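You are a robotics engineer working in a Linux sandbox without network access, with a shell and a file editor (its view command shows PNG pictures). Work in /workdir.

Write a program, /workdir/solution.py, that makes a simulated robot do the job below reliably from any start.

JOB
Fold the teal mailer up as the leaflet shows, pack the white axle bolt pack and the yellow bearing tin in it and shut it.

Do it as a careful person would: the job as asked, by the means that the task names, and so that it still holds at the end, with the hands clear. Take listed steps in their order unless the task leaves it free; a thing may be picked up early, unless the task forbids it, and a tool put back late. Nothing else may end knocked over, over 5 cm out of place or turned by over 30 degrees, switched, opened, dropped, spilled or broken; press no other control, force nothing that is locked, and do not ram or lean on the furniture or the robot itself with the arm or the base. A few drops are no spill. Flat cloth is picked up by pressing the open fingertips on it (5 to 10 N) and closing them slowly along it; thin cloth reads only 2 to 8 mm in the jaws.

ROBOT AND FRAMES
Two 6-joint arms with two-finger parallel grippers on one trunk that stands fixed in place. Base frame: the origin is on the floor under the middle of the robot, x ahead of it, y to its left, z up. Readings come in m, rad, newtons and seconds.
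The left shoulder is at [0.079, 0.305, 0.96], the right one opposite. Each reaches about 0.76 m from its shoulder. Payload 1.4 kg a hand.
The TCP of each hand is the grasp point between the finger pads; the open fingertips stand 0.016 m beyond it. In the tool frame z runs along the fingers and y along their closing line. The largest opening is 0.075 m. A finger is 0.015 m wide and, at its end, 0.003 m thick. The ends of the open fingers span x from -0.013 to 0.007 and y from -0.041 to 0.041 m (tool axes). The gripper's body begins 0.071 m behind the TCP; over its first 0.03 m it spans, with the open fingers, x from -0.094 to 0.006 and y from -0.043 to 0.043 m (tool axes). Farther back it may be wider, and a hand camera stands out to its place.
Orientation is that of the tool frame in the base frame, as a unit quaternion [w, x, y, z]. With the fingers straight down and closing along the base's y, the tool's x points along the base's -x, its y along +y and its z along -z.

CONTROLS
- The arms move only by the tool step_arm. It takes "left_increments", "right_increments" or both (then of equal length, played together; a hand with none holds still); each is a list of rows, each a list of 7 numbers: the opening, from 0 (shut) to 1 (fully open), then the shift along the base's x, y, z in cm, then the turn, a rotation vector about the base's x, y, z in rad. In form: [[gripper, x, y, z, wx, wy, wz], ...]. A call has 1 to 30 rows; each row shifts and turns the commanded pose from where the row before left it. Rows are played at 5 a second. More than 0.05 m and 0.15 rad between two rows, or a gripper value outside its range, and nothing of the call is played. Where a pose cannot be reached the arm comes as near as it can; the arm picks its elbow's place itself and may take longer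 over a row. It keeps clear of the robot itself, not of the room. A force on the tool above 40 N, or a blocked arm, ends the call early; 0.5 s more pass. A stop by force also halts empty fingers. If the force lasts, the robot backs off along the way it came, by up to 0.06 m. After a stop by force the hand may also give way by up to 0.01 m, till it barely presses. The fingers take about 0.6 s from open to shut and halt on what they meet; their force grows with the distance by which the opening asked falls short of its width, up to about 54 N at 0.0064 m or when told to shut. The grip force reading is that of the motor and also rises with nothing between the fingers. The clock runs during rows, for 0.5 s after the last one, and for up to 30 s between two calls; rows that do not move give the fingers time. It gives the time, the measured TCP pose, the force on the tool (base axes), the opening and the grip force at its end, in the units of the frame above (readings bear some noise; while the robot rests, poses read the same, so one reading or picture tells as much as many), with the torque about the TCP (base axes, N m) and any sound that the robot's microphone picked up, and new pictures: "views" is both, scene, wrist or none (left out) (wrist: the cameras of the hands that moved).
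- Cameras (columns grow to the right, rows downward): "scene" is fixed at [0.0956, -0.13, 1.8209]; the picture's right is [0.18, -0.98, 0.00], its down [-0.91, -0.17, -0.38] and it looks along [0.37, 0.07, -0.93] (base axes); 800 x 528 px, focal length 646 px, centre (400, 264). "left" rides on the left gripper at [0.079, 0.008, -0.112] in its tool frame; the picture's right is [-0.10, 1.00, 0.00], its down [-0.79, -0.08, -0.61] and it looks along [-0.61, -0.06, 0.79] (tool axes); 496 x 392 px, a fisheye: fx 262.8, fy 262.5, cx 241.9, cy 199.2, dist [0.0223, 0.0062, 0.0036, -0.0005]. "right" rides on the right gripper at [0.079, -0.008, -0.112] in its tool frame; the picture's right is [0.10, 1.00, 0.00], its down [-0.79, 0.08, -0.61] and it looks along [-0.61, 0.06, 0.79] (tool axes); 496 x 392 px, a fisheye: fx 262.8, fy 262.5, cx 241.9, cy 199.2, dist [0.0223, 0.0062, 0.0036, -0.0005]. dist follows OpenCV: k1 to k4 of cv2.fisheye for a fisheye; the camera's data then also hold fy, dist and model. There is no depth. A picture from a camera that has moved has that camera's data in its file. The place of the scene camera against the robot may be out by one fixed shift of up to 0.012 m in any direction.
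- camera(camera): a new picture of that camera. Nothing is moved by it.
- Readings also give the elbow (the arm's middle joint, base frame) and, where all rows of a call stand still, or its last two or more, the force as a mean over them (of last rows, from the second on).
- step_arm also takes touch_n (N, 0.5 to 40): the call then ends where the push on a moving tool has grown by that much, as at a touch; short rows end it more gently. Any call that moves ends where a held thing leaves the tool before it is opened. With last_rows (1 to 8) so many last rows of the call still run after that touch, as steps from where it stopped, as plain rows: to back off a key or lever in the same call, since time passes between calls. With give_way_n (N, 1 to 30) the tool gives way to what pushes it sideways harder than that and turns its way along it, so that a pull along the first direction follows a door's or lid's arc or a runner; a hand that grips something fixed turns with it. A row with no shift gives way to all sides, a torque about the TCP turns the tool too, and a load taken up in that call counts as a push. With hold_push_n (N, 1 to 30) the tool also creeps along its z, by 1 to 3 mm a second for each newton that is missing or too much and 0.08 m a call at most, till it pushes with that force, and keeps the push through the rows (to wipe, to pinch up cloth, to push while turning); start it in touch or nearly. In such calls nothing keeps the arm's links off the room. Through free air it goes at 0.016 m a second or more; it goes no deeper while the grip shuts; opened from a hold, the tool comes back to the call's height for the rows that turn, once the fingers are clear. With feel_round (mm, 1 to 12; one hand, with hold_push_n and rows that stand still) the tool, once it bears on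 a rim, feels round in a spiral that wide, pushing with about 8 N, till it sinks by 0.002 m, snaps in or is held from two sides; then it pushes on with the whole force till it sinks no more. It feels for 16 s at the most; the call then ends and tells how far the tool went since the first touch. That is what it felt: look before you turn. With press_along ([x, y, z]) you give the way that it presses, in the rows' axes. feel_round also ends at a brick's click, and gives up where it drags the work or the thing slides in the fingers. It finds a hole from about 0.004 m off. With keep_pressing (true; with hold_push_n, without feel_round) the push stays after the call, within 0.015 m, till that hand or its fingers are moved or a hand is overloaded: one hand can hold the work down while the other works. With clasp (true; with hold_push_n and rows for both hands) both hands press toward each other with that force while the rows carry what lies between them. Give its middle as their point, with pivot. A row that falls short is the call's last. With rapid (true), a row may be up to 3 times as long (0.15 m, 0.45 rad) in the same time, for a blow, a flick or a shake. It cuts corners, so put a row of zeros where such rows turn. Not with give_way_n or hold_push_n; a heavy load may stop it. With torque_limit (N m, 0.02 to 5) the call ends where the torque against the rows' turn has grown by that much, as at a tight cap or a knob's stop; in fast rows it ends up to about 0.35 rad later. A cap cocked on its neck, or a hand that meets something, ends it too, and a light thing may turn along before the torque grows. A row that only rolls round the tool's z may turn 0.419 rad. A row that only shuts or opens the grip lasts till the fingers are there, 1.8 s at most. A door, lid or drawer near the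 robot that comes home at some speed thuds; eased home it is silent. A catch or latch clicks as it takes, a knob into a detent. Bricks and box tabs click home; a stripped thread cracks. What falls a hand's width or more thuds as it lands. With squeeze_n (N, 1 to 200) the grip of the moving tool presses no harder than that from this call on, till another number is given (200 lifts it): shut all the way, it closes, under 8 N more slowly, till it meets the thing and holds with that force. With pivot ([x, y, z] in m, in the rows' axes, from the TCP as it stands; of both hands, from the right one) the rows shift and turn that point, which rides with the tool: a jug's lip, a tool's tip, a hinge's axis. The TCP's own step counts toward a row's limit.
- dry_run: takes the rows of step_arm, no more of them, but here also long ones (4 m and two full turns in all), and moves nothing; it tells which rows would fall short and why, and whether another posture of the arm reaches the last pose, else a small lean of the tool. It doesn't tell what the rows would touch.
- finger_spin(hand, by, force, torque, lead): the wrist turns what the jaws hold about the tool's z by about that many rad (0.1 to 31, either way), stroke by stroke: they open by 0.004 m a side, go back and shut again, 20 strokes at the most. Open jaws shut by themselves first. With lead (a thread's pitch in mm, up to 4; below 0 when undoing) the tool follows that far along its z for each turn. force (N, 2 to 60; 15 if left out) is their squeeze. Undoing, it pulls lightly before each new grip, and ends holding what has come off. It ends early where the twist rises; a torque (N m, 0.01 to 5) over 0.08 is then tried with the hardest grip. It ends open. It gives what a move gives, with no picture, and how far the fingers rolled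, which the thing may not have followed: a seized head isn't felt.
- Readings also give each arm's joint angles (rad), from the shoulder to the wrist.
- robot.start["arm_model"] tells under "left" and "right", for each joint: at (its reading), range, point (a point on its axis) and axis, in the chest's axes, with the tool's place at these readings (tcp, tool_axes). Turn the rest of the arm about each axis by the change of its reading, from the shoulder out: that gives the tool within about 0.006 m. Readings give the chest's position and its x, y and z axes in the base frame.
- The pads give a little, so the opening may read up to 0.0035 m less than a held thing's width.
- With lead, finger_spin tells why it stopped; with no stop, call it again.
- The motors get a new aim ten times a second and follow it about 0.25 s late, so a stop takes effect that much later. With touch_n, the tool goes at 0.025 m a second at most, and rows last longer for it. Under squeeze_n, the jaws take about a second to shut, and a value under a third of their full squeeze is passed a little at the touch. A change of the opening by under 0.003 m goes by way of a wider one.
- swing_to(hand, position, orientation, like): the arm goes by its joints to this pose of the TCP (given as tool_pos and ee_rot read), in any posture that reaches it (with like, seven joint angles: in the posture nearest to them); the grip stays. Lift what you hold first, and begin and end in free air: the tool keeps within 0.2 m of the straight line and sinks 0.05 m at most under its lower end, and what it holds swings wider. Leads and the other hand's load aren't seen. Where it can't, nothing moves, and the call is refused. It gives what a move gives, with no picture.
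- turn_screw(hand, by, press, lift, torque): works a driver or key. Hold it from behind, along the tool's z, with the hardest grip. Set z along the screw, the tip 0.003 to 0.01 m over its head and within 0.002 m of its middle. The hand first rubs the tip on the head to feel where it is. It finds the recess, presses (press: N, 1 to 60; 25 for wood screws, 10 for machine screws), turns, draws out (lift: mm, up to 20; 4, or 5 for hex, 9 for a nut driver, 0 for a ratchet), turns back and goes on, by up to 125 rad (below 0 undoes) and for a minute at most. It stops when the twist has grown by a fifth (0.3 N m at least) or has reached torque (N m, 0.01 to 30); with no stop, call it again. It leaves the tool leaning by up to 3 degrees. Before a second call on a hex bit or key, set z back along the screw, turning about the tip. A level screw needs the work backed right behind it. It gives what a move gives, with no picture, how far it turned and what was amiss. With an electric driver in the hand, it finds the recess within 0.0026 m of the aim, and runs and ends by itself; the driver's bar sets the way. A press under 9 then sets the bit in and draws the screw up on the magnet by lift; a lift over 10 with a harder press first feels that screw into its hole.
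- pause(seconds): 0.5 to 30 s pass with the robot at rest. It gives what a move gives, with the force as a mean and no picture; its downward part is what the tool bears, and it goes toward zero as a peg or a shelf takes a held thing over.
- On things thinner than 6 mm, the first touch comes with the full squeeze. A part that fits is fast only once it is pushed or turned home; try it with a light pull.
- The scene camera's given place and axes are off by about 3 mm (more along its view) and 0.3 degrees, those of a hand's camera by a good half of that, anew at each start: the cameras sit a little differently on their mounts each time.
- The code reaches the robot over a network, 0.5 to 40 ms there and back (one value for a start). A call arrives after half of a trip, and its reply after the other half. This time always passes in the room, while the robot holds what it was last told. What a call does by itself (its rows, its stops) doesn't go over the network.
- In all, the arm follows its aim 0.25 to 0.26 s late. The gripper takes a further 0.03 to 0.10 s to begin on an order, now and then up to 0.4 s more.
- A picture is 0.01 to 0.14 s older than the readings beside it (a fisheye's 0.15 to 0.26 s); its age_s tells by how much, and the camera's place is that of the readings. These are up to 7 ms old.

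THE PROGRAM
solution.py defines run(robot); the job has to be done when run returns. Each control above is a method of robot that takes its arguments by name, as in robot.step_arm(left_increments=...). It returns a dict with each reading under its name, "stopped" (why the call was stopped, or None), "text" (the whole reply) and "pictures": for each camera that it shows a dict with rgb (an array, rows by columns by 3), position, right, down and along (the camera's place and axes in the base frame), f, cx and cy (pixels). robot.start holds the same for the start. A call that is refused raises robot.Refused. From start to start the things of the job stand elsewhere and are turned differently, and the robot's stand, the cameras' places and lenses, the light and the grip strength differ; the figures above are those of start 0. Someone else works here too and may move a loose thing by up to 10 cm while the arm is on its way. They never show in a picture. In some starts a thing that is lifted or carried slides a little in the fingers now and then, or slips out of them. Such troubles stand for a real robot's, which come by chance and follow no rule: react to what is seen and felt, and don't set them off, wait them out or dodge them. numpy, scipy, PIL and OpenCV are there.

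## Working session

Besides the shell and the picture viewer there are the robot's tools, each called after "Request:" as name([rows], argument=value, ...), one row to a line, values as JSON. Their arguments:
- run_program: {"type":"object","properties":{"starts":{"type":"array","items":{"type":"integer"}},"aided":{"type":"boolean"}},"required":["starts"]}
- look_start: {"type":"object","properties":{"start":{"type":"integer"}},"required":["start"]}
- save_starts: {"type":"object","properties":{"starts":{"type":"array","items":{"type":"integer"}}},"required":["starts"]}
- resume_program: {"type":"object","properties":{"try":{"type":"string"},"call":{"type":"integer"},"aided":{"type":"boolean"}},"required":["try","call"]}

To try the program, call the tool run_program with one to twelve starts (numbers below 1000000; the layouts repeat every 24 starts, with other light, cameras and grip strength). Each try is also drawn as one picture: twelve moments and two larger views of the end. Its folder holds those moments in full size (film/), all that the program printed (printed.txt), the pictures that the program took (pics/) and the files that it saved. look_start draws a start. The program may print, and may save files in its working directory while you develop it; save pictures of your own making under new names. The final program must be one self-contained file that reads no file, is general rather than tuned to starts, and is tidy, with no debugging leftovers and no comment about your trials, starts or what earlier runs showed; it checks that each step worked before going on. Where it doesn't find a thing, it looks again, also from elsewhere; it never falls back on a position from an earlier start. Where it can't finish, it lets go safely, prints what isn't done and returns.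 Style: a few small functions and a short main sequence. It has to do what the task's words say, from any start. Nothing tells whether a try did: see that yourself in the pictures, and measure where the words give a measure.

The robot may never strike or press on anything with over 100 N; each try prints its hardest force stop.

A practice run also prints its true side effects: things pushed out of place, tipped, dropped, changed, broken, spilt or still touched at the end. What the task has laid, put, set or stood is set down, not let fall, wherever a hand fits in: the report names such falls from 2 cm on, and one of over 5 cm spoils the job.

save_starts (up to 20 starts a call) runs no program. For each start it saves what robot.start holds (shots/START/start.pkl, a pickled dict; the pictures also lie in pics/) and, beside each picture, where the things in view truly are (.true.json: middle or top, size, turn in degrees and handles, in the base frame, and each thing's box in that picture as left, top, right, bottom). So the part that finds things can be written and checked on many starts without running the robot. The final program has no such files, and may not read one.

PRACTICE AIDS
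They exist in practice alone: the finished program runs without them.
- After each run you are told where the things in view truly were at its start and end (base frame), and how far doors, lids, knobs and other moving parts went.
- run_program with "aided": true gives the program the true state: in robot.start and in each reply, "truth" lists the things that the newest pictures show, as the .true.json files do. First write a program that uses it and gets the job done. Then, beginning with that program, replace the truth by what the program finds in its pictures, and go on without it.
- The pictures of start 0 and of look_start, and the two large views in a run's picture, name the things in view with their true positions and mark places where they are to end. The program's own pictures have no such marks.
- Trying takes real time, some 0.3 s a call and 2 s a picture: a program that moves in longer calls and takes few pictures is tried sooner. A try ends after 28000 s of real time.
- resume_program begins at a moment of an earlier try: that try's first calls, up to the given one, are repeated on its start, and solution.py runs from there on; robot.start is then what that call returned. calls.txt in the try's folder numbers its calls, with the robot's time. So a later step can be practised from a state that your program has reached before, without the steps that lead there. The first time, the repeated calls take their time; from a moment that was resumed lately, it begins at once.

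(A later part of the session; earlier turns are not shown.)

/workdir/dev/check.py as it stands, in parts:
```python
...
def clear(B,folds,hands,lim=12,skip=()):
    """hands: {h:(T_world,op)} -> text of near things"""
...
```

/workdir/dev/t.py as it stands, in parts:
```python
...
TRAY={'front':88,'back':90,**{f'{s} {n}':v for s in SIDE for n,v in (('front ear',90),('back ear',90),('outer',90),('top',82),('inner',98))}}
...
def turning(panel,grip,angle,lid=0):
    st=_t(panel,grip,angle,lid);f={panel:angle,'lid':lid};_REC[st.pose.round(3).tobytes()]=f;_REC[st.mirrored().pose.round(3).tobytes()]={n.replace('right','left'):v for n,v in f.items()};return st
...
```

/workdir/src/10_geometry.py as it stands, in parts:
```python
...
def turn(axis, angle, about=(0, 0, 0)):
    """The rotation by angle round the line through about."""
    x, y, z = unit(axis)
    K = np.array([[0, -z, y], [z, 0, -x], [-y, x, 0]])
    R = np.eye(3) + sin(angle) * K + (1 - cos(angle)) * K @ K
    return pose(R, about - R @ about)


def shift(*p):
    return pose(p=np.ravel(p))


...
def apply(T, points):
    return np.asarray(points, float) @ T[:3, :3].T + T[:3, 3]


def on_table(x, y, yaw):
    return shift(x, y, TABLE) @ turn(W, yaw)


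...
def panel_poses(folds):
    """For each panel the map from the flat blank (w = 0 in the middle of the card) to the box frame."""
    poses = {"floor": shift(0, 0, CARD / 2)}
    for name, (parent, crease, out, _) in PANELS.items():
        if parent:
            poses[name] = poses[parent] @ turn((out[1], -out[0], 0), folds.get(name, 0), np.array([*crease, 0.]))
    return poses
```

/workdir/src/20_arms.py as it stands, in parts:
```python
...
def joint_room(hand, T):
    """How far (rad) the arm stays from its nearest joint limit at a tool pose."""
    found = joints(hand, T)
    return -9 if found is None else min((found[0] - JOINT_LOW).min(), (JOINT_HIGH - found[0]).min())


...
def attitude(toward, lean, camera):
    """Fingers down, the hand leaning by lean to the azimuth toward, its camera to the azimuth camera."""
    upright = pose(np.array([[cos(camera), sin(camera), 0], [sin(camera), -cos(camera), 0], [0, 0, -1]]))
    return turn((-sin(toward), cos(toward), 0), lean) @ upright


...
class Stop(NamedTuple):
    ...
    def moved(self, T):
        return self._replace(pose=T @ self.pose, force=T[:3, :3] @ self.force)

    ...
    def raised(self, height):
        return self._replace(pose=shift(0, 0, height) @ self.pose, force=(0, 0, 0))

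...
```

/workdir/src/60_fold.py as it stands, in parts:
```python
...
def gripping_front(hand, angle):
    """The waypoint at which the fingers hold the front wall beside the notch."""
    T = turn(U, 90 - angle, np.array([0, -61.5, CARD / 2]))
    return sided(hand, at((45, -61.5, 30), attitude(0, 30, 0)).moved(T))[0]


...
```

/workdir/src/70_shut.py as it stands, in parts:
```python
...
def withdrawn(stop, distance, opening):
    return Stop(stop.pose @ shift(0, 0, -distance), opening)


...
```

```bash
cd /workdir && cat dev/all.py dev/lab.py dev/fake.py dev/t.py dev/x.sh dev/e17.py dev/check.py; cat /tmp/s5.py; cat dev/mont.py; ls runs | tail -5; ls runs/043_start4 runs/043_start4/pics | head -60
```

```text
import glob as _g
for _f in sorted(_g.glob('/workdir/src/*.py'))+['/workdir/dev/check.py','/workdir/dev/lab.py']: exec(compile(open(_f).read(),_f,'exec'))
# practice helpers (dev only)
import pickle,os,glob,time as _time
TRUE_NAMES={'front wall':'front','back wall':'back','lid':'lid','tuck flap':'tuck'}
for _s in SIDE:
    TRUE_NAMES.update({f'{_s} front ear':f'{_s} front ear',f'{_s} back ear':f'{_s} back ear',f'{_s} lid wing':f'{_s} wing',f'{_s} outer wall':f'{_s} outer',f'{_s} wall top':f'{_s} top',f'{_s} inner wall':f'{_s} inner'})
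class Spy:
    """wraps the robot: logs replies and truth, keeps state for resuming"""
    def __init__(s,r): s.r=r;s.start=r.start;s.Refused=r.Refused;s.log=[];s.folds={};s.B=None;s.tilt=0;s.things={};s.states={};s.fresh=set();s.eat(r.start)
    def eat(s,r):
        t=r.get('truth') or []
        if isinstance(t,dict): t=t['things']
        if t: s.fresh=set()
        for q in t:
            s.things[q['name']]=q;n=TRUE_NAMES.get(q['name'][12:])
            if n and 'now' in q: s.folds[n]=q['now'];s.fresh.add(n)
            if q['name']=='teal mailer': s.B=on_table(1000*q['centre'][0],1000*q['centre'][1],q['yaw']);s.tilt=q['tilt'];s.z=q['centre'][2];s.fresh.add('floor')
    def __getattr__(s,n):
        f=getattr(s.r,n)
        def g(**k):
            r=f(**k);s.eat(r);s.log.append((n,k,r))
            if n!='dry_run':
                x=[l for l in r['text'].split('\n') if l and not l.startswith(('left_','right_','chest','time','Pictures','picture','stops so far')) and 'joints allow' not in l]
                if (x and n!='camera') or r['stopped']: print('  |',(r['stopped'] or ' | '.join(x))[:150])
            return r
        return g
import copy
class LabArms(Arms):
    def move(s,ways,step=35,**o):
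        for h,w in ways.items():
            for T,_ in w:
                if T is not None and joint_room(h,T)<0: print('LIMIT',h,T[:3,3].round(),round(joint_room(h,T),2))
        ok=super().move(ways,step,**o);s.lab.snap();return ok
    def wait(s,t): super().wait(t);s.lab.snap()
class Lab(Cell):
    def __init__(s,robot):
        s.spy=Spy(robot);a=LabArms(s.spy);a.lab=s;super().__init__(a);s.keep={};s.n=0;s.base=0;s.looks=[]
        if robot.start['time']>0:
            k=s.key();best=None
            for f in sorted(glob.glob('/workdir/runs/*/states.pkl'))[::-1][:60]:
                try: S=pickle.load(open(f,'rb'))
                except Exception: continue
                for q,st in S.items():
                    d=.1*abs(q[0]-k[0])+500*(abs(np.subtract(q[1],k[1])).max()+abs(np.subtract(q[2],k[2])).max())
                    if best is None or d<best[0]: best=(d,f,st)
                if best and best[0]<.15: break
            if best[0]>2.5: raise SystemError(f'NO STATE {k} {best[:2]}')
            a.aim,a.opening,s.keep,s.spy.folds,s.spy.B,s.state,s.spread,s.folds=best[2];s.base=s.keep.get('calls',32);print('resumed',s.base)
    def key(s): r=s.arms.reply;return (round(r['time'],1),tuple(np.round(r['right_tool_pos'],3)),tuple(np.round(r['left_tool_pos'],3)))
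    def snap(s):
        s.keep['calls']=s.base+len(s.spy.log)
        s.spy.states[s.key()]=copy.deepcopy((s.arms.aim,s.arms.opening,s.keep,s.spy.folds,s.spy.B,s.state,s.spread,s.folds));pickle.dump(s.spy.states,open('states.pkl','wb'))
    def cheat(s):
        s.spy.camera(camera='scene');B=s.spy.B;s.state[24:]=B[0,3],B[1,3],yaw_of(B)
    def note(s,view,seen,folds,share):
        s.n+=1;cv2.imwrite(f'fit{s.n:03d}.jpg',overlay(view,seen,folds,f'{s.n} {share:.2f}'));s._last=(seen,folds)
    def look(s,hand,loose={},**k):
        b0=s.box;pre=copy.deepcopy((s.state,s.spread,s.folds,{q:v for q,v in s.arms.reply.items() if q!='pictures'}))
        q=super().look(hand,loose,**k);D=inverse(b0)@s.box;sp=s.spy
        s.looks.append((hand,loose,pre,sp.log[-1][2],dict(sp.folds),sp.B));pickle.dump(s.looks[-1],open(f'look{s.n:03d}.pkl','wb'))
        print(f'  look{s.n} {hand[0]} {q:.2f} moved({D[0,3]:.0f},{D[1,3]:.0f},{yaw_of(D):.1f})',' '.join(f"{n}:{s._last[1].get(n,0):.0f}({sp.folds.get(n,0):.0f}{'' if n in sp.fresh else '?'})" for n in loose));s.snap();return q
    def say(s,tag='',hands=HANDS,names=None,finger=0,cam=None):
        if cam: s.spy.camera(camera=cam)
        sp=s.spy;Bi=inverse(s.box);r=s.arms.reply;s.snap();t=f"#{s.base+len(sp.log)} t{r['time']:.0f} {tag}:"
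        for h in hands: t+=f" {h[0]}{apply(Bi@s.tool(h),[0,finger*s.arms.width(h)/2,TIP]).round().astype(int).tolist()} w{s.arms.width(h):.1f}g{r[h+'_gripper_force']:.0f} F{(-Bi[:3,:3]@r[h+'_force']).round().astype(int).tolist()} D{(Bi[:3,:3]@s.arms.push(h)).round(1).tolist()}"
        if sp.B is not None: D=Bi@sp.B;t+=f" box({D[0,3]:.0f},{D[1,3]:.0f},{yaw_of(D):.0f}"+(f",t{sp.tilt},z{sp.z*1000-741:.0f})" if sp.tilt else ')')
        print(t.replace(', ',','),' '.join(f"{''.join(w[0] for w in n.split()) if ' ' in n else n}{'=' if n in sp.fresh else '~'}{sp.folds[n]:.0f}" for n in names or sp.folds if n in sp.folds and(names or abs(sp.folds[n])>1.5)))
# offline run of the job's motions: joint room and clearances (dev only)
import sys
_REC={}
def _wrap(f):
    def g(panel,folds,*a,**k):
        st=f(panel,folds,*a,**k);_REC[st.pose.round(3).tobytes()]=dict(folds);_REC[st.mirrored().pose.round(3).tobytes()]={n.replace('right','left'):v for n,v in folds.items()};return st
    return g
pushing=_wrap(pushing);scooping=_wrap(scooping)
class FakeArms:
    def __init__(s): s.opening={h:75 for h in HANDS};s.clicks=0
    def wait(s,t): pass
    def width(s,h): return s.opening[h]
class Fake:
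    def __init__(s,x=430,y=0,yaw=-90,folds={},lim=8,quiet=False):
        s.state=np.r_[np.zeros(24),x,y,yaw];s.folds=dict(folds);s.now=dict(folds);s.arms=FakeArms();s.lim=lim;s.quiet=quiet;s.frames=[];s._f=dict(folds)
        s.T={h:s.box@at((SIDE[h]*200,-30,150),attitude(90-90*SIDE[h],20,-90)).pose for h in HANDS}
    @property
    def box(s): return on_table(*s.state[24:])
    def tool(s,h): return s.T[h]
    def look(s,*a,**k): return 1
    def check(s,*a,**k): return True
    def disturbed(s,*a): pass
    def say(s,*a,**k): pass
    def grip(s,h,o,**k): s.arms.opening[h]=o
    def go(s,ways,step=35,frame=None,**o):
        F=s.box if frame is None else frame;worst={}
        for n,v in s.folds.items():
            if s._f.get(n)!=v: s.now[n]=v
        s._f=dict(s.folds)
        def note(k,d,i):
            if k not in worst or d<worst[k][0]: worst[k]=(d,i)
        for i in range(max(map(len,ways.values()))):
            st={h:w[i].moved(F) for h,w in ways.items() if i<len(w)};rec=[_REC.get(w[i].pose.round(3).tobytes()) for h,w in ways.items() if i<len(w)]
            f0=dict(s.now)
            for r in rec:
                if r: s.now.update(r)
            n=max(1,min(8,int(max(max(np.linalg.norm(d[:3])/15,np.linalg.norm(d[3:])/10) for d in [difference(q.pose,s.T[h]) for h,q in st.items()]))))
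            for h,q in st.items():
                s.arms.opening[h]=q.opening if q.opening is not None else s.arms.opening[h]
                note(h[0]+' room',100*joint_room(h,straining(h,q.pose,q.force,apply(q.pose,q.point))),i)
            for t in np.arange(1,n+1)/n:
                T={h:between(s.T[h],st[h].pose,t) if h in st else s.T[h] for h in HANDS};f={k:f0.get(k,0)+t*(v-f0.get(k,0)) for k,v in s.now.items()};PP=panel_poses(f);Wd={}
                for h in HANDS:
                    pts,names=hand_points(s.arms.opening[h]);w=apply(T[h],pts);sp=arm_spheres(h,T[h]);Wd[h]=(w,sp)
                    if h not in st and not any(rec): continue
                    note(h[0]+' room',100*joint_room(h,T[h]),i)
                    far=np.array([m[0]!='f' or m[2] not in'01' for m in names]);j=np.argmin(np.where(far,w[:,2],9e9));note(f'{h[0]} table',w[j,2]-TABLE,f'{i}{names[j]}')
                    for m,(_,_,_,O) in PANELS.items():
                        Ti=inverse(F@PP[m]);q=apply(Ti,w);near=abs(q[:,2])<s.lim+2
                        if near.any():
                            d=poly_dist(q[near],O);j=np.argmin(d)
                            if m!='floor' or far[near][j]: note(f'{h[0]} {m}',d[j],f'{i}{names[near][j]}')
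                        if len(sp): note(f'{h[0]} {m}',poly_dist(apply(Ti,sp),O).min()-38,f'{i}arm')
                from scipy.spatial import cKDTree as K
                (a,sa),(b,sb)=Wd.values();d=K(a).query(b)[0].min()
                if len(sa) and len(sb): d=min(d,K(sa).query(b)[0].min()-38,K(sb).query(a)[0].min()-38,K(sa).query(sb)[0].min()-76)
                note('hands',d,i)
            for h,q in st.items(): s.T[h]=q.pose
            s.frames.append((F,dict(s.now),{h:(s.T[h],s.arms.opening[h]) for h in HANDS}))
        fr=sys._getframe(1);fr=fr.f_back if fr.f_code.co_name in('press_down','lift_off','both') else fr
        t=' '.join(f'[{k} {d:.0f} @{i}]' for k,(d,i) in worst.items() if d<(30 if k=='hands' else 15 if 'room' in k else s.lim))
        t=' '.join(f'[{k} {d:.0f} @{i}]' for k,(d,i) in worst.items() if d<(30 if k=='hands' else 15 if 'room' in k else s.lim) and not(s.quiet and str(i)[-3:] in("f-0","f+0")and d>-1.9))
        if t or not s.quiet: print(f'{fr.f_code.co_name}:{fr.f_lineno} ({len(s.frames)-1})',t)
        return True
    def show(s,idx,**k): cv2.imwrite('/tmp/v.png',np.hstack([draw(*s.frames[i],**k) for i in idx]))
exec(open('/workdir/dev/all.py').read());exec(open('/workdir/dev/fake.py').read())
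TRAY={'front':88,'back':90,**{f'{s} {n}':v for s in SIDE for n,v in (('front ear',90),('back ear',90),('outer',90),('top',82),('inner',98))}}
_t=turning
def turning(panel,grip,angle,lid=0):
    st=_t(panel,grip,angle,lid);f={panel:angle,'lid':lid};_REC[st.pose.round(3).tobytes()]=f;_REC[st.mirrored().pose.round(3).tobytes()]={n.replace('right','left'):v for n,v in f.items()};return st
_c=curling
def curling(a,gap=0):
    st=_c(a,gap);_REC[st.pose.round(3).tobytes()]={'right wing':a};_REC[st.mirrored().pose.round(3).tobytes()]={'left wing':a};return st
_k=fork
def fork(lid,tuck,*a):
    st=_k(lid,tuck,*a);_REC[st.pose.round(3).tobytes()]={'lid':max(lid,0),'tuck':tuck};return st
if __name__=='__main__':
    c=Fake(400,0,-90,quiet=True,folds=TRAY)
    stand_by(c)
    shut(c)
#!/bin/bash
# build an experiment: solution.py = all + given file
cd /workdir; (echo "exec(open('/workdir/dev/all.py').read())"; cat "$@") > solution.py; python3 -c "compile(open('solution.py').read(),'s','exec')"
def run(robot):
    c=Lab(robot);c.base=234
    c.folds.update({'back':90})
    fold_flaps(c)
    c.say('flaps',[],cam='scene')
    shut(c)
    c.arms.wait(10);c.say('end',[],cam='scene');c.say('end',[],cam='right')
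# offline clearance + viewer (dev only)
def _box(x0,x1,y0,y1,z0,z1): return np.array([(x,y,z) for x in(x0,x1) for y in(y0,y1) for z in(z0,z1)],float)
def _fill(V,n=4):
    g=np.linspace(0,1,n);a,b,c=[m.ravel()[:,None] for m in np.meshgrid(g,g,g,indexing='ij')]
    return sum(V[4*i+2*j+k]*(a if i else 1-a)*(b if j else 1-b)*(c if k else 1-c) for i in(0,1) for j in(0,1) for k in(0,1))
def hand_parts(op):
    P={}
    S=[(0,-5,3),(10,-13,5),(20,-22,7),(40,-38,11),(60,-58,17),(80,-97,22)]
    for sg in(-1,1):
        for i in range(len(S)-1):
            (s0,x0,t0),(s1,x1,t1)=S[i],S[i+1];h=op/2
            o=lambda t:min(h+t,max(46,h+3))
            P[f'f{"+" if sg>0 else "-"}{i}']=np.array([(x,sg*y,16-s) for s,xm,t in((s0,x0,t0),(s1,x1,t1)) for x in(xm,6) for y in(h,o(t))],float)
    P['body']=_box(-98,8,-48,48,-100,-68); P['motor']=_box(-74,-15,-29,29,-166,-100)
    P['bar']=_box(-15,79,-10,10,-133,-118); P['cam']=_box(66,97,-20,20,-133,-103)
    return P
_HP={}
def hand_points(op):
    k=round(op)
    if k not in _HP:
        P=hand_parts(k);pts=[_fill(v,4 if n[0]=='f' else 6) for n,v in P.items()]
        _HP[k]=(np.vstack(pts),np.concatenate([[n]*len(p) for n,p in zip(P,pts)]))
    return _HP[k]
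def arm_spheres(h,T):
    r=joints(h,T)
    if r is None: return np.zeros((0,3))
    E,J,Wr=r[1]; return np.vstack([np.linspace(E,J,10),np.linspace(J,Wr,4)])
def poly_dist(q,O):
    O=np.array(O,float);A=O;D=np.roll(O,-1,0)-O;rel=q[:,None,:2]-A
    t=np.clip((rel*D).sum(2)/(D*D).sum(1),0,1);d=np.linalg.norm(rel-t[...,None]*D,axis=2).min(1)
    y0,y1=A[:,1],A[:,1]+D[:,1];cr=((y0>q[:,1:2])!=(y1>q[:,1:2]))&(q[:,:1]<A[:,0]+(q[:,1:2]-y0)*D[:,0]/np.where(D[:,1]==0,1e-9,D[:,1]))
    return np.hypot(np.where(cr.sum(1)%2,0,d),q[:,2])-1.5
def clear(B,folds,hands,lim=12,skip=()):
    """hands: {h:(T_world,op)} -> text of near things"""
    PP=panel_poses(folds);out=[];W_={}
    for h,(T,op) in hands.items():
        pts,names=hand_points(op);w=apply(T,pts);sp=arm_spheres(h,T);W_[h]=(w,sp)
        r=joints(h,T);m=joint_room(h,T)
        s=f'{h[0]} room {m:.2f}'+('' if r is None or m>.25 else f' q{np.argmin(np.minimum(r[0]-JOINT_LOW,JOINT_HIGH-r[0]))+1}')
        far=np.array([n[0]!='f' or n[2] not in'01' for n in names])
        i=np.argmin(np.where(far,w[:,2],9e9))
        if w[i,2]-TABLE<lim: s+=f' table:{names[i]}={w[i,2]-TABLE:.0f}'
        if len(sp) and sp[:,2].min()-38-TABLE<lim: s+=f' table:arm={sp[:,2].min()-38-TABLE:.0f}'
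        for n,(_,_,_,O) in PANELS.items():
            if n in skip: continue
            Ti=inverse(B@PP[n]);d=poly_dist(apply(Ti,w),O);i=np.argmin(d);j=np.argmin(np.where(far,d,9e9))
            if d[j]<lim: s+=f' [{n}:{names[j]}={d[j]:.0f}]'
            elif d[i]<lim/2: s+=f' ({n}:{d[i]:.0f})'
            if len(sp):
                d=poly_dist(apply(Ti,sp),O).min()-38
                if d<lim: s+=f' [{n}:arm={d:.0f}]'
        out.append(s)
    if len(W_)==2:
        from scipy.spatial import cKDTree as K
        (a,sa),(b,sb)=W_.values();d=K(a).query(b)[0].min()
        if len(sa) and len(sb): d=min(d,K(sa).query(b)[0].min()-38,K(sb).query(a)[0].min()-38,K(sa).query(sb)[0].min()-76)
        out.append(f'hands {d:.0f}')
    return ' | '.join(out)
def draw(B,folds,hands,size=330,k=.55,views=((-90,90),(-90,0),(0,0))):
    from scipy.spatial import ConvexHull
    PP=panel_poses(folds);Bi=inverse(B);polys=[]
    for n,(_,_,_,O) in PANELS.items(): polys.append((apply(PP[n],np.c_[np.array(O,float),np.zeros(len(O))]),(150,160,60),0))
    for h,(T,op) in hands.items():
        col=(90,90,200) if h=='right' else (200,120,90)
        for n,v in hand_parts(op).items(): polys.append((apply(Bi@T,v),col,1))
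        for c in arm_spheres(h,T)[5:]: polys.append((apply(Bi,c[None]),col,2))
    ims=[]
    for az,el in views:
        e=np.array([cos(az)*cos(el),sin(az)*cos(el),sin(el)]);r=np.array([-sin(az),cos(az),0]);u=np.cross(e,r)
        im=np.full((size,size,3),255,np.uint8);c0=np.array([0,0,110])
        pr=lambda P:np.int32(np.c_[size/2+k*(P-c0)@r,size/2-k*(P-c0)@u]*8)
        if el<10: y=int(size/2+k*110);cv2.line(im,(0,y),(size,y),(0,0,0),1)
        for P,col,kind in sorted(polys,key=lambda p:(p[0]@e).mean()):
            q=pr(P);o=im.copy()
            if kind==2: cv2.circle(o,tuple(map(int,q[0])),int(38*k*8),col,-1,cv2.LINE_AA,3);im=cv2.addWeighted(o,.2,im,.8,0);continue
            if kind: q=cv2.convexHull(q)
            cv2.fillPoly(o,[q],col,cv2.LINE_AA,3);im=cv2.addWeighted(o,.5,im,.5,0);cv2.polylines(im,[q],True,(40,40,40),1,cv2.LINE_AA,3)
        ims.append(im)
    return np.vstack(ims)
def overlay(view,box,folds,text=''):
    im=(255*(view.rgb[...,::-1]/255)**.7).clip(0,255).astype(np.uint8).copy()
    im[view.hidden>0]=im[view.hidden>0]*.7+np.array([60,0,60])
    _,px,_,_,bey=visible_edges(view,box,folds)
    for p,b in zip(px,bey): cv2.circle(im,tuple(int(v) for v in np.rint(p)),1 if b<0 else 0,(0,0,255) if b<0 else (0,255,255),-1)
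    cv2.putText(im,text,(4,14),0,.5,(255,255,255),1);return im
def read_tool(r,h):
    w,x,y,z=r[h+'_ee_rot'];return pose(Rotation.from_quat([x,y,z,w]).as_matrix(),1000*np.array(r[h+'_tool_pos']))
def grid(ims,cols,out='/tmp/m.png',sc=1):
    h=max(i.shape[0] for i in ims);w=max(i.shape[1] for i in ims)
    G=np.zeros((h*((len(ims)+cols-1)//cols),w*cols,3),np.uint8)
    for k,i in enumerate(ims): G[k//cols*h:k//cols*h+i.shape[0],k%cols*w:k%cols*w+i.shape[1]]=i
    cv2.imwrite(out,cv2.resize(G,None,fx=sc,fy=sc,interpolation=cv2.INTER_AREA) if sc!=1 else G)
def mingap(B,folds,h,T,op,skip=('floor',),tips=False):
    PP=panel_poses(folds);pts,names=hand_points(op);far=np.array([n[0]!='f' or n[2] not in'01' for n in names])
    w=apply(T,pts);sp=arm_spheres(h,T);best=(w[far,2].min()-TABLE,'table')
    if len(sp): best=min(best,(sp[:,2].min()-38-TABLE,'table arm'))
    for n,(_,_,_,O) in PANELS.items():
        if n in skip: continue
        Ti=inverse(B@PP[n]);best=min(best,(poly_dist(apply(Ti,w if tips else w[far]),O).min(),n))
        if len(sp): best=min(best,(poly_dist(apply(Ti,sp),O).min()-38,n+' arm'))
    return best
__name__='x';exec(open('/workdir/dev/t.py').read())
import itertools
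def best(name,variants,hold,xs=(380,400,420,440,470),ys=(-90,-60,-30,0,30,60),yaws=(-120,-110,-100,-90,-80,-70,-60,-50),n=7):
    R=[]
    for (k,stops),x,y,yaw in itertools.product(variants.items(),xs,ys,yaws):
        B=on_table(x,y,yaw);rs=[joint_room('right',B@s.pose) for s in stops];h=min(joint_room('left',B@s.pose) for s in hold)
        R.append((round(float(min(*rs,h)),2),k,x,y,yaw,np.round(rs,2).tolist(),round(float(h),2)))
    print(name);[print('  ',r) for r in sorted(R)[::-1][:n]]
g=gripping_front('left',88);H=[g,g.raised(75)]
V_={}
for le in (55,65):
    grip=at((112,61.5,130),attitude(0,le,0));V_[le]=[withdrawn(grip,50,0),grip,turning('right wing',grip,100),at((51,61,130),attitude(0,le,0))]
best('wing',V_,H)
V_={}
for le in (30,45):
    grip=at((35,61.5,204),attitude(0,le,0));V_[le]=[withdrawn(grip,50,0),grip,turning('tuck',grip,50,-6),turning('tuck',grip,105,-13)]
best('tuck',V_,H)
V_={}
for l0,l1 in itertools.product((0,15),(55,66)):
    V_[l0,l1]=[steering(0,62,l0,0,30),steering(35,100,38,0),steering(76,106,l1,0)]
best('steer',V_,[WALL_HOLD,WALL_HOLD.raised(40)],n=12)
import sys,glob,cv2,numpy as np,os
# usage: mont.py out cols scale files...
out,cols,sc=sys.argv[1],int(sys.argv[2]),float(sys.argv[3]);fs=sys.argv[4:]
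ims=[]
for f in fs:
    im=cv2.imread(f); im=cv2.resize(im,None,fx=sc,fy=sc,interpolation=cv2.INTER_CUBIC if sc>1 else cv2.INTER_AREA)
    im=(255*(im/255.)**.7).astype(np.uint8)
    cv2.putText(im,os.path.basename(f)[:-4],(4,14),0,.5,(0,255,255),1); ims.append(im)
h=max(i.shape[0] for i in ims);w=max(i.shape[1] for i in ims)
W=np.zeros((h*((len(ims)+cols-1)//cols),w*cols,3),np.uint8)
for k,i in enumerate(ims): W[k//cols*h:k//cols*h+i.shape[0],k%cols*w:k%cols*w+i.shape[1]]=i
cv2.imwrite(out,W)
039_start4
040_start4
041_start4
042_start4
043_start4
runs/043_start4:
calls.txt
film
film.png
fit001.jpg
fit002.jpg
fit003.jpg
fit004.jpg
fit005.jpg
look001.pkl
look002.pkl
look003.pkl
look004.pkl
look005.pkl
pics
printed.txt
solution.py
states.pkl

runs/043_start4/pics:
275_scene.json
275_scene.png
280_right.json
280_right.png
284_left.json
284_left.png
286_left.json
286_left.png
289_left.json
289_left.png
291_left.json
291_left.png
293_left.json
293_left.png
295_left.json
295_left.png
298_left.json
298_left.png
306_left.json
306_left.png
310_right.json
310_right.png
312_right.json
312_right.png
314_right.json
314_right.png
316_right.json
316_right.png
319_right.json
319_right.png
321_right.json
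321_right.png
324_right.json
324_right.png
330_right.json
330_right.png
332_right.json
332_right.png
335_left.json
335_left.png
```

View /workdir/start0/pics/000_scene.png

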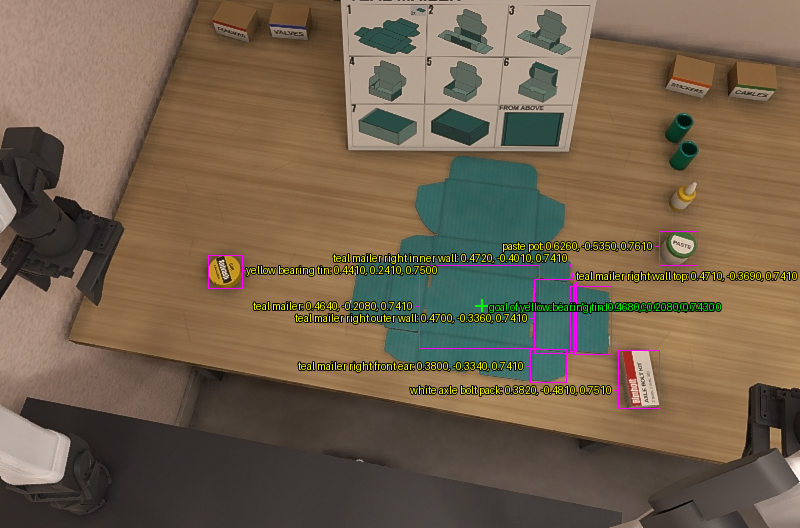

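```bash
cd /workdir && ls runs/043_start4/pics/*.png | tr '\n' ' '; python3 dev/mont.py /tmp/m.png 3 0.8 runs/043_start4/pics/{275_scene,280_right,310_right,312_right,314_right,316_right}.png; cat runs/043_start4/printed.txt | cut -c1-220 | head -70
```

```text
runs/043_start4/pics/275_scene.png runs/043_start4/pics/280_right.png runs/043_start4/pics/284_left.png runs/043_start4/pics/286_left.png runs/043_start4/pics/289_left.png runs/043_start4/pics/291_left.png runs/043_start4/pics/293_left.png runs/043_start4/pics/295_left.png runs/043_start4/pics/298_left.png runs/043_start4/pics/306_left.png runs/043_start4/pics/310_right.png runs/043_start4/pics/312_right.png runs/043_start4/pics/314_right.png runs/043_start4/pics/316_right.png runs/043_start4/pics/319_right.png runs/043_start4/pics/321_right.png runs/043_start4/pics/324_right.png runs/043_start4/pics/330_right.png runs/043_start4/pics/332_right.png runs/043_start4/pics/335_left.png runs/043_start4/pics/338_scene.png runs/043_start4/pics/340_right.png runs/043_start4/pics/343_left.png runs/043_start4/pics/346_left.png runs/043_start4/pics/349_right.png runs/043_start4/pics/351_right.png runs/043_start4/pics/353_right.png runs/043_start4/pics/355_right.png runs/043_start4/pics/357_right.png runs/043_start4/pics/359_right.png runs/043_start4/pics/361_right.png runs/043_start4/pics/363_right.png runs/043_start4/pics/365_right.png runs/043_start4/pics/368_right.png runs/043_start4/pics/370_right.png runs/043_start4/pics/373_right.png runs/043_start4/pics/377_scene.png runs/043_start4/pics/378_right.png resumed 236
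  look1 r 0.76 moved(-0,-3,-0.8) front:89(88)
#243 t392 pinched: l[-117,62,134] w2.1g52 F[1,-1,-1] D[4.4,1.5,-2.8] box(-5,-1,-0) lw=0 lid=-1 back=91 tuck=0
#245 t397 turned: l[-81,35,134] w2.1g52 F[1,1,-1] D[4.4,4.6,-4.5] r[43,-61,29] w2.1g52 F[-1,-1,-14] D[0.2,0.8,-11.0] box(-5,-1,-0) lw=103 lid=-1 back=91 tuck=0
#247 t402 entry: l[-125,42,134] w37.0g0 F[1,2,0] D[3.3,1.1,-2.5] box(-4,-0,-1) lw=52 lid=-1 back=91 tuck=0
#249 t404 (60,80,100): l[-85,25,135] w54.1g0 F[2,0,1] D[7.2,2.6,-3.2] box(-4,-0,-1) lw=98 lid=-0 back=91 tuck=0
#251 t405 (120,140): l[-71,40,132] w26.2g1 F[3,1,-2] D[9.0,2.5,-4.6] box(-3,1,-1) lw=127 lid=0 back=91 tuck=0
#253 t406 (156,156): l[-67,50,131] w16.2g1 F[4,2,-2] D[10.2,3.2,-5.2] box(-3,2,-2) lw=148 lid=1 back=91 tuck=0
#256 t419 free: l[-167,48,165] w52.5g0 F[-1,3,2] D[3.8,2.4,-1.1] box(-2,1,-2) lw=86 lid=0 back=91 tuck~0
  look2 l 0.84 moved(2,-3,0.7) front:89(88)
#267 t434 pinched: r[112,59,133] w2.0g52 F[0,0,0] D[-2.0,2.3,-1.8] box(1,-5,-1) rw=0 lid=-0 back=91 tuck~0
#269 t439 turned: l[-48,-64,29] w2.3g52 F[1,0,-12] D[2.7,3.3,-14.7] r[83,37,135] w2.0g52 F[-3,0,-1] D[-3.0,3.8,-3.1] box(1,-5,-1) rw=105 lid=-0 back~91 tuck=0
#271 t443 entry: r[121,40,134] w37.1g0 F[-1,0,-1] D[-2.4,2.4,-2.0] box(1,-5,-1) rw=53 lid=-0 back=91 tuck~0
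#273 t446 (60,80,100): r[81,24,133] w54.2g0 F[-3,1,-1] D[-4.9,2.6,-1.0] box(1,-5,-1) rw=108 lid=0 back~91 tuck=0
#275 t447 (120,140): r[65,36,129] w26.3g2 F[-5,3,-1] D[-5.3,2.9,-2.5] box(-0,-4,0) rw=138 lid=-0 back~91 tuck=0
#277 t448 (156,156): r[61,46,128] w16.7g1 F[-3,0,-1] D[-5.0,1.8,-1.9] box(-1,-3,0) rw=155 lid=0 back~91 tuck=0
#280 t462 free: r[162,49,163] w52.3g0 F[2,0,2] D[-0.3,2.2,0.9] box(-1,-3,0) rw=91 lid=-1 back=91 tuck~0
#285 t477 turned: l[-48,-63,29] w2.3g52 F[1,0,-11] D[2.8,3.1,-14.5] r[57,67,180] w2.4g51 F[-2,0,-2] D[-1.4,2.0,-0.7] box(-1,-3,0) tuck=96 lid=-4 back=84
#287 t482 free: l[-48,-63,29] w2.3g52 F[0,0,-11] D[2.8,3.1,-14.5] r[168,-42,118] w36.1g0 F[0,2,0] D[0.1,2.7,-0.8] box(-1,-3,0) tuck~96 lid=6 back=84
  look3 l 0.73 moved(0,-0,0.1) front:89(88)
#293 t488 flaps: box(-4,-2,-1) rfe~90 li=105 front=88 lt=74 lfe~90 lo=90 ro=90 rt=82 ri=97 lbe~90 rbe=90 back~84 lw=86 rw=91 tuck=56
  look4 r 0.73 moved(-1,1,-0.5) back:90(84?) lid:3(0) tuck:60(56)
  look5 l 0.58 moved(-0,1,0.1) back:88(84?) lid:2(0?)
#301 t497 hold: l[-130,-49,9] w66.2g0 F[2,1,-7] D[5.6,2.0,-9.5] r[170,-42,117] w36.1g0 F[1,2,1] D[0.4,2.0,-0.3] box(-3,-3,-1) rfe~90 li=105 front=88 lt=74 lfe~90 lo=90 ro=90 rt=82 ri=97 lbe~90 rbe~90 back=84 lw=86 rw=91 
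#304 t501 (3,62) [-12.  33. 197.]: l[-129,-49,9] w66.2g0 F[1,1,-7] D[5.4,2.1,-9.4] r[-15,32,198] w0.2g39 F[5,-6,-3] D[-2.2,4.5,-2.1] box(-3,-3,-1,t1,z2) tuck=78 lid=0 back=84 front=88 lw=86 rw=91
#306 t502 (10,76) [-12.  13. 185.]: l[-129,-49,9] w66.2g0 F[1,1,-7] D[5.4,2.1,-9.4] r[-15,12,179] w0.2g39 F[3,-2,-3] D[-0.5,2.1,-1.7] box(-3,-3,-1) tuck=92 lid=7 back=84 front=88 lw=86 rw=91
#308 t503 (21,88) [-12.  -9. 166.]: l[-129,-49,9] w66.2g0 F[3,2,-7] D[5.3,1.2,-10.3] r[-8,-13,146] w0.2g39 F[5,-4,-1] D[-0.7,1.0,0.6] box(-2,-4,-1) tuck=56 lid=-0 back=85 front=88 lw=86 rw=91
#310 t505 (35,100) [-12. -28. 140.]: l[-129,-50,9] w66.2g0 F[4,1,-11] D[8.0,-0.3,-12.6] r[-7,-23,127] w0.2g39 F[1,-1,-1] D[0.4,-0.1,1.7] box(-2,-4,-1) tuck=56 lid=-0 back=85 front=88 lw=86 rw=91
#312 t506 (50,110) [-12. -42. 112.]: l[-129,-51,9] w66.2g0 F[6,0,-13] D[9.8,-0.6,-15.9] r[-12,-27,117] w0.2g39 F[1,-2,-1] D[0.7,0.1,1.7] box(-2,-4,-1) tuck=56 lid=-0 back=85 front=88 lw=86 rw=91
#314 t508 (62,113) [-12. -50.  89.]: l[-129,-51,9] w66.2g0 F[5,0,-15] D[11.4,-0.9,-17.0] r[-16,-30,108] w0.2g39 F[1,-2,-2] D[0.2,1.0,0.3] box(-2,-4,-1) tuck=56 lid=-0 back=85 front=88 lw=86 rw=91
#316 t509 (70,112) [-12. -53.  73.]: l[-129,-51,9] w66.2g0 F[6,0,-14] D[11.5,-1.0,-17.1] r[-17,-32,95] w0.2g39 F[-2,1,-2] D[0.8,-0.1,1.2] box(-2,-4,-1) tuck=56 lid=-0 back=85 front=88 lw=86 rw=91
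#318 t510 (76,106) [-12. -57.  61.]: l[-129,-50,9] w66.3g0 F[6,-1,-12] D[10.3,-0.8,-14.8] r[-16,-39,79] w0.2g39 F[0,0,-2] D[0.3,-0.1,1.4] box(-2,-4,-1) tuck=56 lid=-0 back=85 front=88 lw=86 rw=91
#320 t512 in: l[-129,-49,9] w66.2g0 F[4,0,-7] D[6.5,1.2,-8.3] r[-14,-73,68] w0.2g39 F[1,0,0] D[1.6,-3.2,4.2] box(-3,-17,0) tuck=56 lid=-0 back=85 front=88 lw=86 rw=91
#322 t515 over: l[-135,-21,103] w66.2g0 F[-1,2,3] D[3.0,2.8,-1.7] r[0,-38,107] w0.2g39 F[-2,4,1] D[-1.1,3.4,-1.1] box(-1,-16,0) tuck=56 lid=-0 back=85 front=88 lw=86 rw=91
#324 t518 down: l[-135,-20,103] w66.2g0 F[-1,0,0] D[3.0,2.7,-1.6] r[5,-51,42] w0.2g40 F[-1,0,-1] D[-0.1,1.6,-1.3] box(-1,-16,0) tuck=56 lid=-0 back=85 front=88 lw=86 rw=91
#327 t536 shut: l[-135,-19,104] w66.2g0 F[0,0,1] D[3.1,2.4,-1.6] r[0,-40,121] w0.2g39 F[0,1,1] D[0.0,0.3,2.6] box(-1,-16,0) tuck=56 lid=-0 back=85 front=88 lw=86 rw=91
#330 t549 end: box(-1,-16,0) rfe~90 li=105 front=88 lt=74 lfe~90 lo=90 ro=90 rt=82 ri=97 lbe~90 rbe~90 back=85 lw=86 rw=91 tuck=56
#331 t549 end: box(-1,-16,0) rfe~90 li=105 front=88 lt=74 lfe~90 lo=90 ro=90 rt=82 ri=97 lbe~90 rbe~90 back=85 lw=86 rw=91 tuck=56
```

View /tmp/m.png

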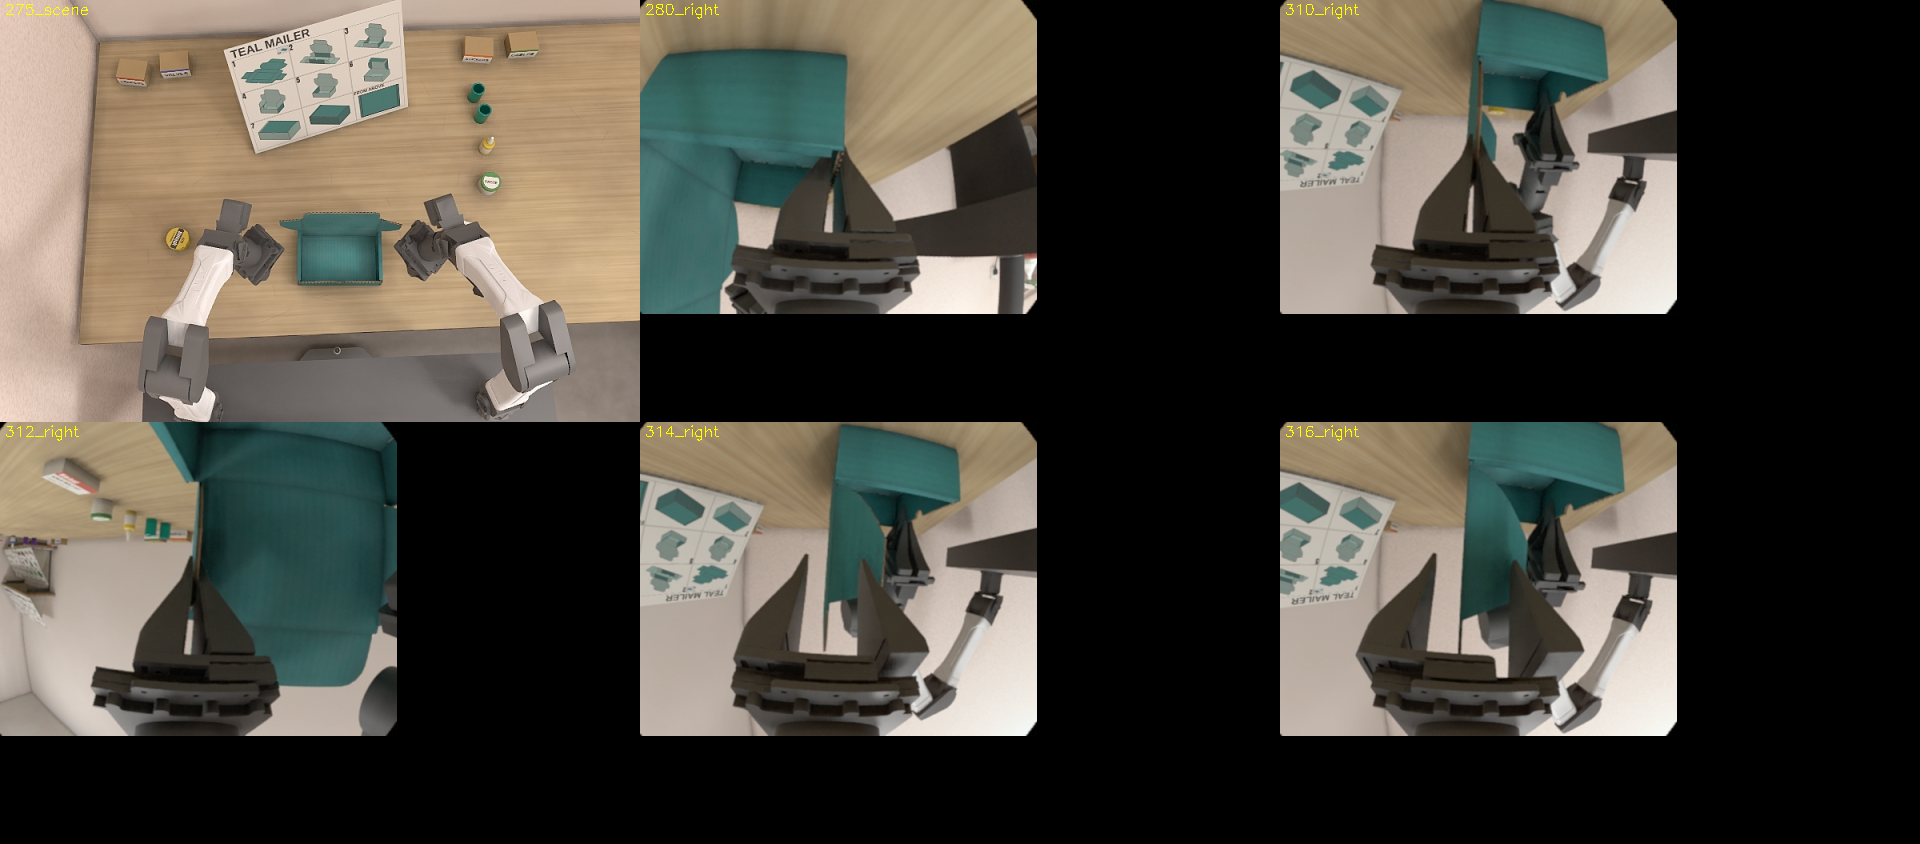

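```bash
cd /workdir && cat > /tmp/s6.py <<'E'
__name__='x';exec(open('/workdir/dev/t.py').read())
import itertools
def fk(lid,tuck,lean,u,opening=None,tilt=None):
    poses = panel_poses({**UPRIGHT, "lid": lid, "tuck": tuck})
    rear, front = apply(poses["lid"], (u, 208, -CARD / 2)), apply(poses["tuck"], (u, 269, -CARD / 2))
    chord = front - rear
    tilt = np.degrees(np.arctan2(-chord[2], -chord[1])) if tilt is None else tilt
    return at(rear, turn(U, tilt) @ attitude(0, lean, 0), opening or np.linalg.norm(chord), -1)
g=gripping_front('left',88);H=[g,g.raised(75)]
R=[]
for lean,u,x,y,yaw in itertools.product((35,45,55,62),(35,),(390,410,430),(-20,20,50),(-90,-105,-115)):
    st=[fk(-8,56,lean,u,75,-62),fk(9,56,lean,u),fk(12,110,lean,u),fk(45,114,lean,u),fk(73,112,lean,u),fk(90,90,lean,u,60,0)]
    B=on_table(x,y,yaw);rs=[joint_room('right',B@s.pose) for s in st];h=min(joint_room('left',B@s.pose) for s in H)
    R.append((round(float(min(*rs,h)),2),lean,x,y,yaw,np.round(rs,2).tolist(),round(float(h),2)))
for r in sorted(R)[::-1][:14]: print(r)
print([r for r in R if r[2:5]==(410,20,-105)])
B=on_table(410,20,-105)
for le in (26,35,45,55,62):
    grip=at((56,61.5,203),attitude(0,le,0))
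    print(le,[round(joint_room('right',B@turning('tuck',grip,a,0).pose),2) for a in (0,30,60,80,96,110)])
for lean in (45,55):
  for a in [(-8,56,75,-62),(9,56),(12,110),(45,114),(73,112),(90,90,60,0)]:
    s=fk(a[0],a[1],lean,35,*a[2:]);print(lean,a,clear(B,{**TRAY,'lid':max(a[0],0),'tuck':a[1],'left wing':90,'right wing':90},{'right':(B@s.pose,s.opening),'left':(B@g.pose,0)},skip=('front','floor')))
E
python3 /tmp/s6.py
```

```text
(0.32, 62, 390, 50, -115, [0.32, 0.42, 0.72, 0.58, 0.4, 0.52], 0.45)
(0.31, 62, 430, 50, -115, [0.31, 0.4, 0.69, 0.72, 0.46, 0.64], 0.4)
(0.31, 62, 410, 50, -115, [0.31, 0.41, 0.7, 0.65, 0.42, 0.58], 0.43)
(0.31, 45, 390, 20, -115, [0.31, 0.39, 0.75, 0.79, 0.56, 0.69], 0.54)
(0.3, 45, 410, 50, -115, [0.3, 0.4, 0.77, 0.94, 0.72, 0.84], 0.43)
(0.3, 45, 390, 50, -115, [0.3, 0.4, 0.78, 0.87, 0.68, 0.78], 0.45)
(0.29, 55, 390, 50, -115, [0.29, 0.39, 0.74, 0.69, 0.53, 0.61], 0.45)
(0.28, 55, 430, 50, -115, [0.28, 0.38, 0.71, 0.83, 0.62, 0.74], 0.4)
(0.28, 55, 410, 50, -115, [0.28, 0.38, 0.72, 0.76, 0.57, 0.67], 0.43)
(0.27, 62, 410, 20, -115, [0.27, 0.36, 0.65, 0.57, 0.36, 0.5], 0.51)
(0.27, 62, 390, 20, -115, [0.27, 0.37, 0.66, 0.51, 0.32, 0.43], 0.54)
(0.26, 62, 430, 20, -115, [0.26, 0.35, 0.63, 0.65, 0.39, 0.56], 0.49)
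(0.26, 55, 410, 20, -115, [0.26, 0.35, 0.68, 0.68, 0.47, 0.59], 0.51)
(0.26, 55, 390, 20, -115, [0.26, 0.36, 0.69, 0.61, 0.42, 0.52], 0.54)
[(-9.0, 35, 410, 20, -105, [-9.0, -9.0, 0.39, 1.08, 0.68, 0.96], 0.76), (-9.0, 45, 410, 20, -105, [-9.0, -0.09, 0.68, 0.9, 0.54, 0.79], 0.76), (0.07, 55, 410, 20, -105, [0.07, 0.31, 0.57, 0.74, 0.43, 0.64], 0.76), (0.19, 62, 410, 20, -105, [0.19, 0.26, 0.51, 0.65, 0.36, 0.55], 0.76)]
26 [np.float64(0.47), np.float64(1.12), np.float64(0.77), np.float64(0.41), np.float64(-0.26), np.float64(-0.67)]
35 [np.float64(0.68), np.float64(1.08), np.float64(0.65), np.float64(0.28), np.float64(-0.31), np.float64(-0.67)]
45 [np.float64(0.92), np.float64(0.93), np.float64(0.54), np.float64(0.17), np.float64(-0.35), np.float64(-0.67)]
55 [np.float64(0.8), np.float64(0.81), np.float64(0.46), np.float64(0.08), np.float64(-0.37), np.float64(-0.65)]
62 [np.float64(0.7), np.float64(0.74), np.float64(0.43), np.float64(0.04), np.float64(-0.36), np.float64(-0.61)]
45 (-8, 56, 75, -62) r room -9.00 | l room 0.76 | hands 86
45 (9, 56) r room -0.09 q4 [lid:f-2=9] [tuck:f+2=9] | l room 0.76 | hands 63
45 (12, 110) r room 0.68 [lid:f-2=6] [tuck:f+2=5] | l room 0.76 [tuck:body=9] [left wing:body=11] | hands 47
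45 (45, 114) r room 0.90 [lid:f-2=6] [tuck:f+2=5] | l room 0.76 [lid:body=-0] [tuck:body=-1] [left wing:body=-0] | hands 35
45 (73, 112) r room 0.54 [lid:f-2=6] [tuck:f+2=5] | l room 0.76 [lid:f+4=0] [tuck:f+3=-1] [left wing:f+4=-1] | hands 31
45 (90, 90, 60, 0) r room 0.79 [lid:f-2=10] | l room 0.76 [lid:f+2=-1] [tuck:f+2=-1] | hands 35
55 (-8, 56, 75, -62) r room 0.07 q4 | l room 0.76 | hands 85
55 (9, 56) r room 0.31 [lid:f-2=6] [tuck:f+2=6] | l room 0.76 | hands 62
55 (12, 110) r room 0.57 [lid:f-2=4] [tuck:f+2=4] | l room 0.76 [tuck:body=9] [left wing:body=11] | hands 47
55 (45, 114) r room 0.74 [lid:f-2=4] [tuck:f+2=3] | l room 0.76 [lid:body=-0] [tuck:body=-1] [left wing:body=-0] | hands 39
55 (73, 112) r room 0.43 [lid:f-2=4] [tuck:f+2=3] | l room 0.76 [lid:f+4=0] [tuck:f+3=-1] [left wing:f+4=-1] | hands 48
55 (90, 90, 60, 0) r room 0.64 [lid:f-2=7] | l room 0.76 [lid:f+2=-1] [tuck:f+2=-1] | hands 51
```

```bash
cd /workdir && cat >> /tmp/s6.py <<'E'
print()
R=[]
for le,u,x,y,yaw in itertools.product((20,26,35,45,55,70),(56,),(410,430,450,470),(-20,20,50,80),(-75,-90,-105,-115)):
    grip=at((u,61.5,203),attitude(0,le,0))
    B=on_table(x,y,yaw);rs=[joint_room('right',B@s.pose) for s in (withdrawn(grip,0,0).moved(shift(60,0,0)),grip,turning('tuck',grip,96,0))];h=min(joint_room('left',B@s.pose) for s in H)
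    R.append((round(float(min(*rs,h)),2),le,x,y,yaw,np.round(rs,2).tolist(),round(float(h),2)))
for r in sorted(R)[::-1][:10]: print(r)
print()
for r in [r for r in sorted(R)[::-1] if r[4]<=-105][:6]: print(r)
E
python3 /tmp/s6.py | tail -18
```

```text
(0.06, 70, 470, 80, -90, [0.38, 0.45, 0.06], 0.87)
(0.04, 26, 470, 80, -115, [0.49, 0.26, 0.04], 0.28)
(0.01, 70, 470, 50, -90, [0.35, 0.41, 0.01], 0.9)
(0.01, 70, 410, 80, -75, [0.14, 0.34, 0.01], 0.69)
(0.01, 35, 470, 80, -115, [0.74, 0.65, 0.01], 0.28)
(0.0, 70, 450, 80, -90, [0.38, 0.46, 0.0], 0.9)
(-0.0, 26, 450, 80, -115, [0.55, 0.39, -0.0], 0.3)
(-0.02, 70, 470, 20, -90, [0.33, 0.38, -0.02], 0.92)
(-0.02, 55, 470, 80, -90, [0.55, 0.63, -0.02], 0.87)
(-0.02, 35, 470, 80, -105, [0.56, 0.44, -0.02], 0.51)

(0.04, 26, 470, 80, -115, [0.49, 0.26, 0.04], 0.28)
(0.01, 35, 470, 80, -115, [0.74, 0.65, 0.01], 0.28)
(-0.0, 26, 450, 80, -115, [0.55, 0.39, -0.0], 0.3)
(-0.02, 35, 470, 80, -105, [0.56, 0.44, -0.02], 0.51)
(-0.02, 26, 450, 80, -105, [0.39, 0.11, -0.02], 0.53)
(-0.03, 45, 470, 80, -115, [1.02, 0.98, -0.03], 0.28)
```

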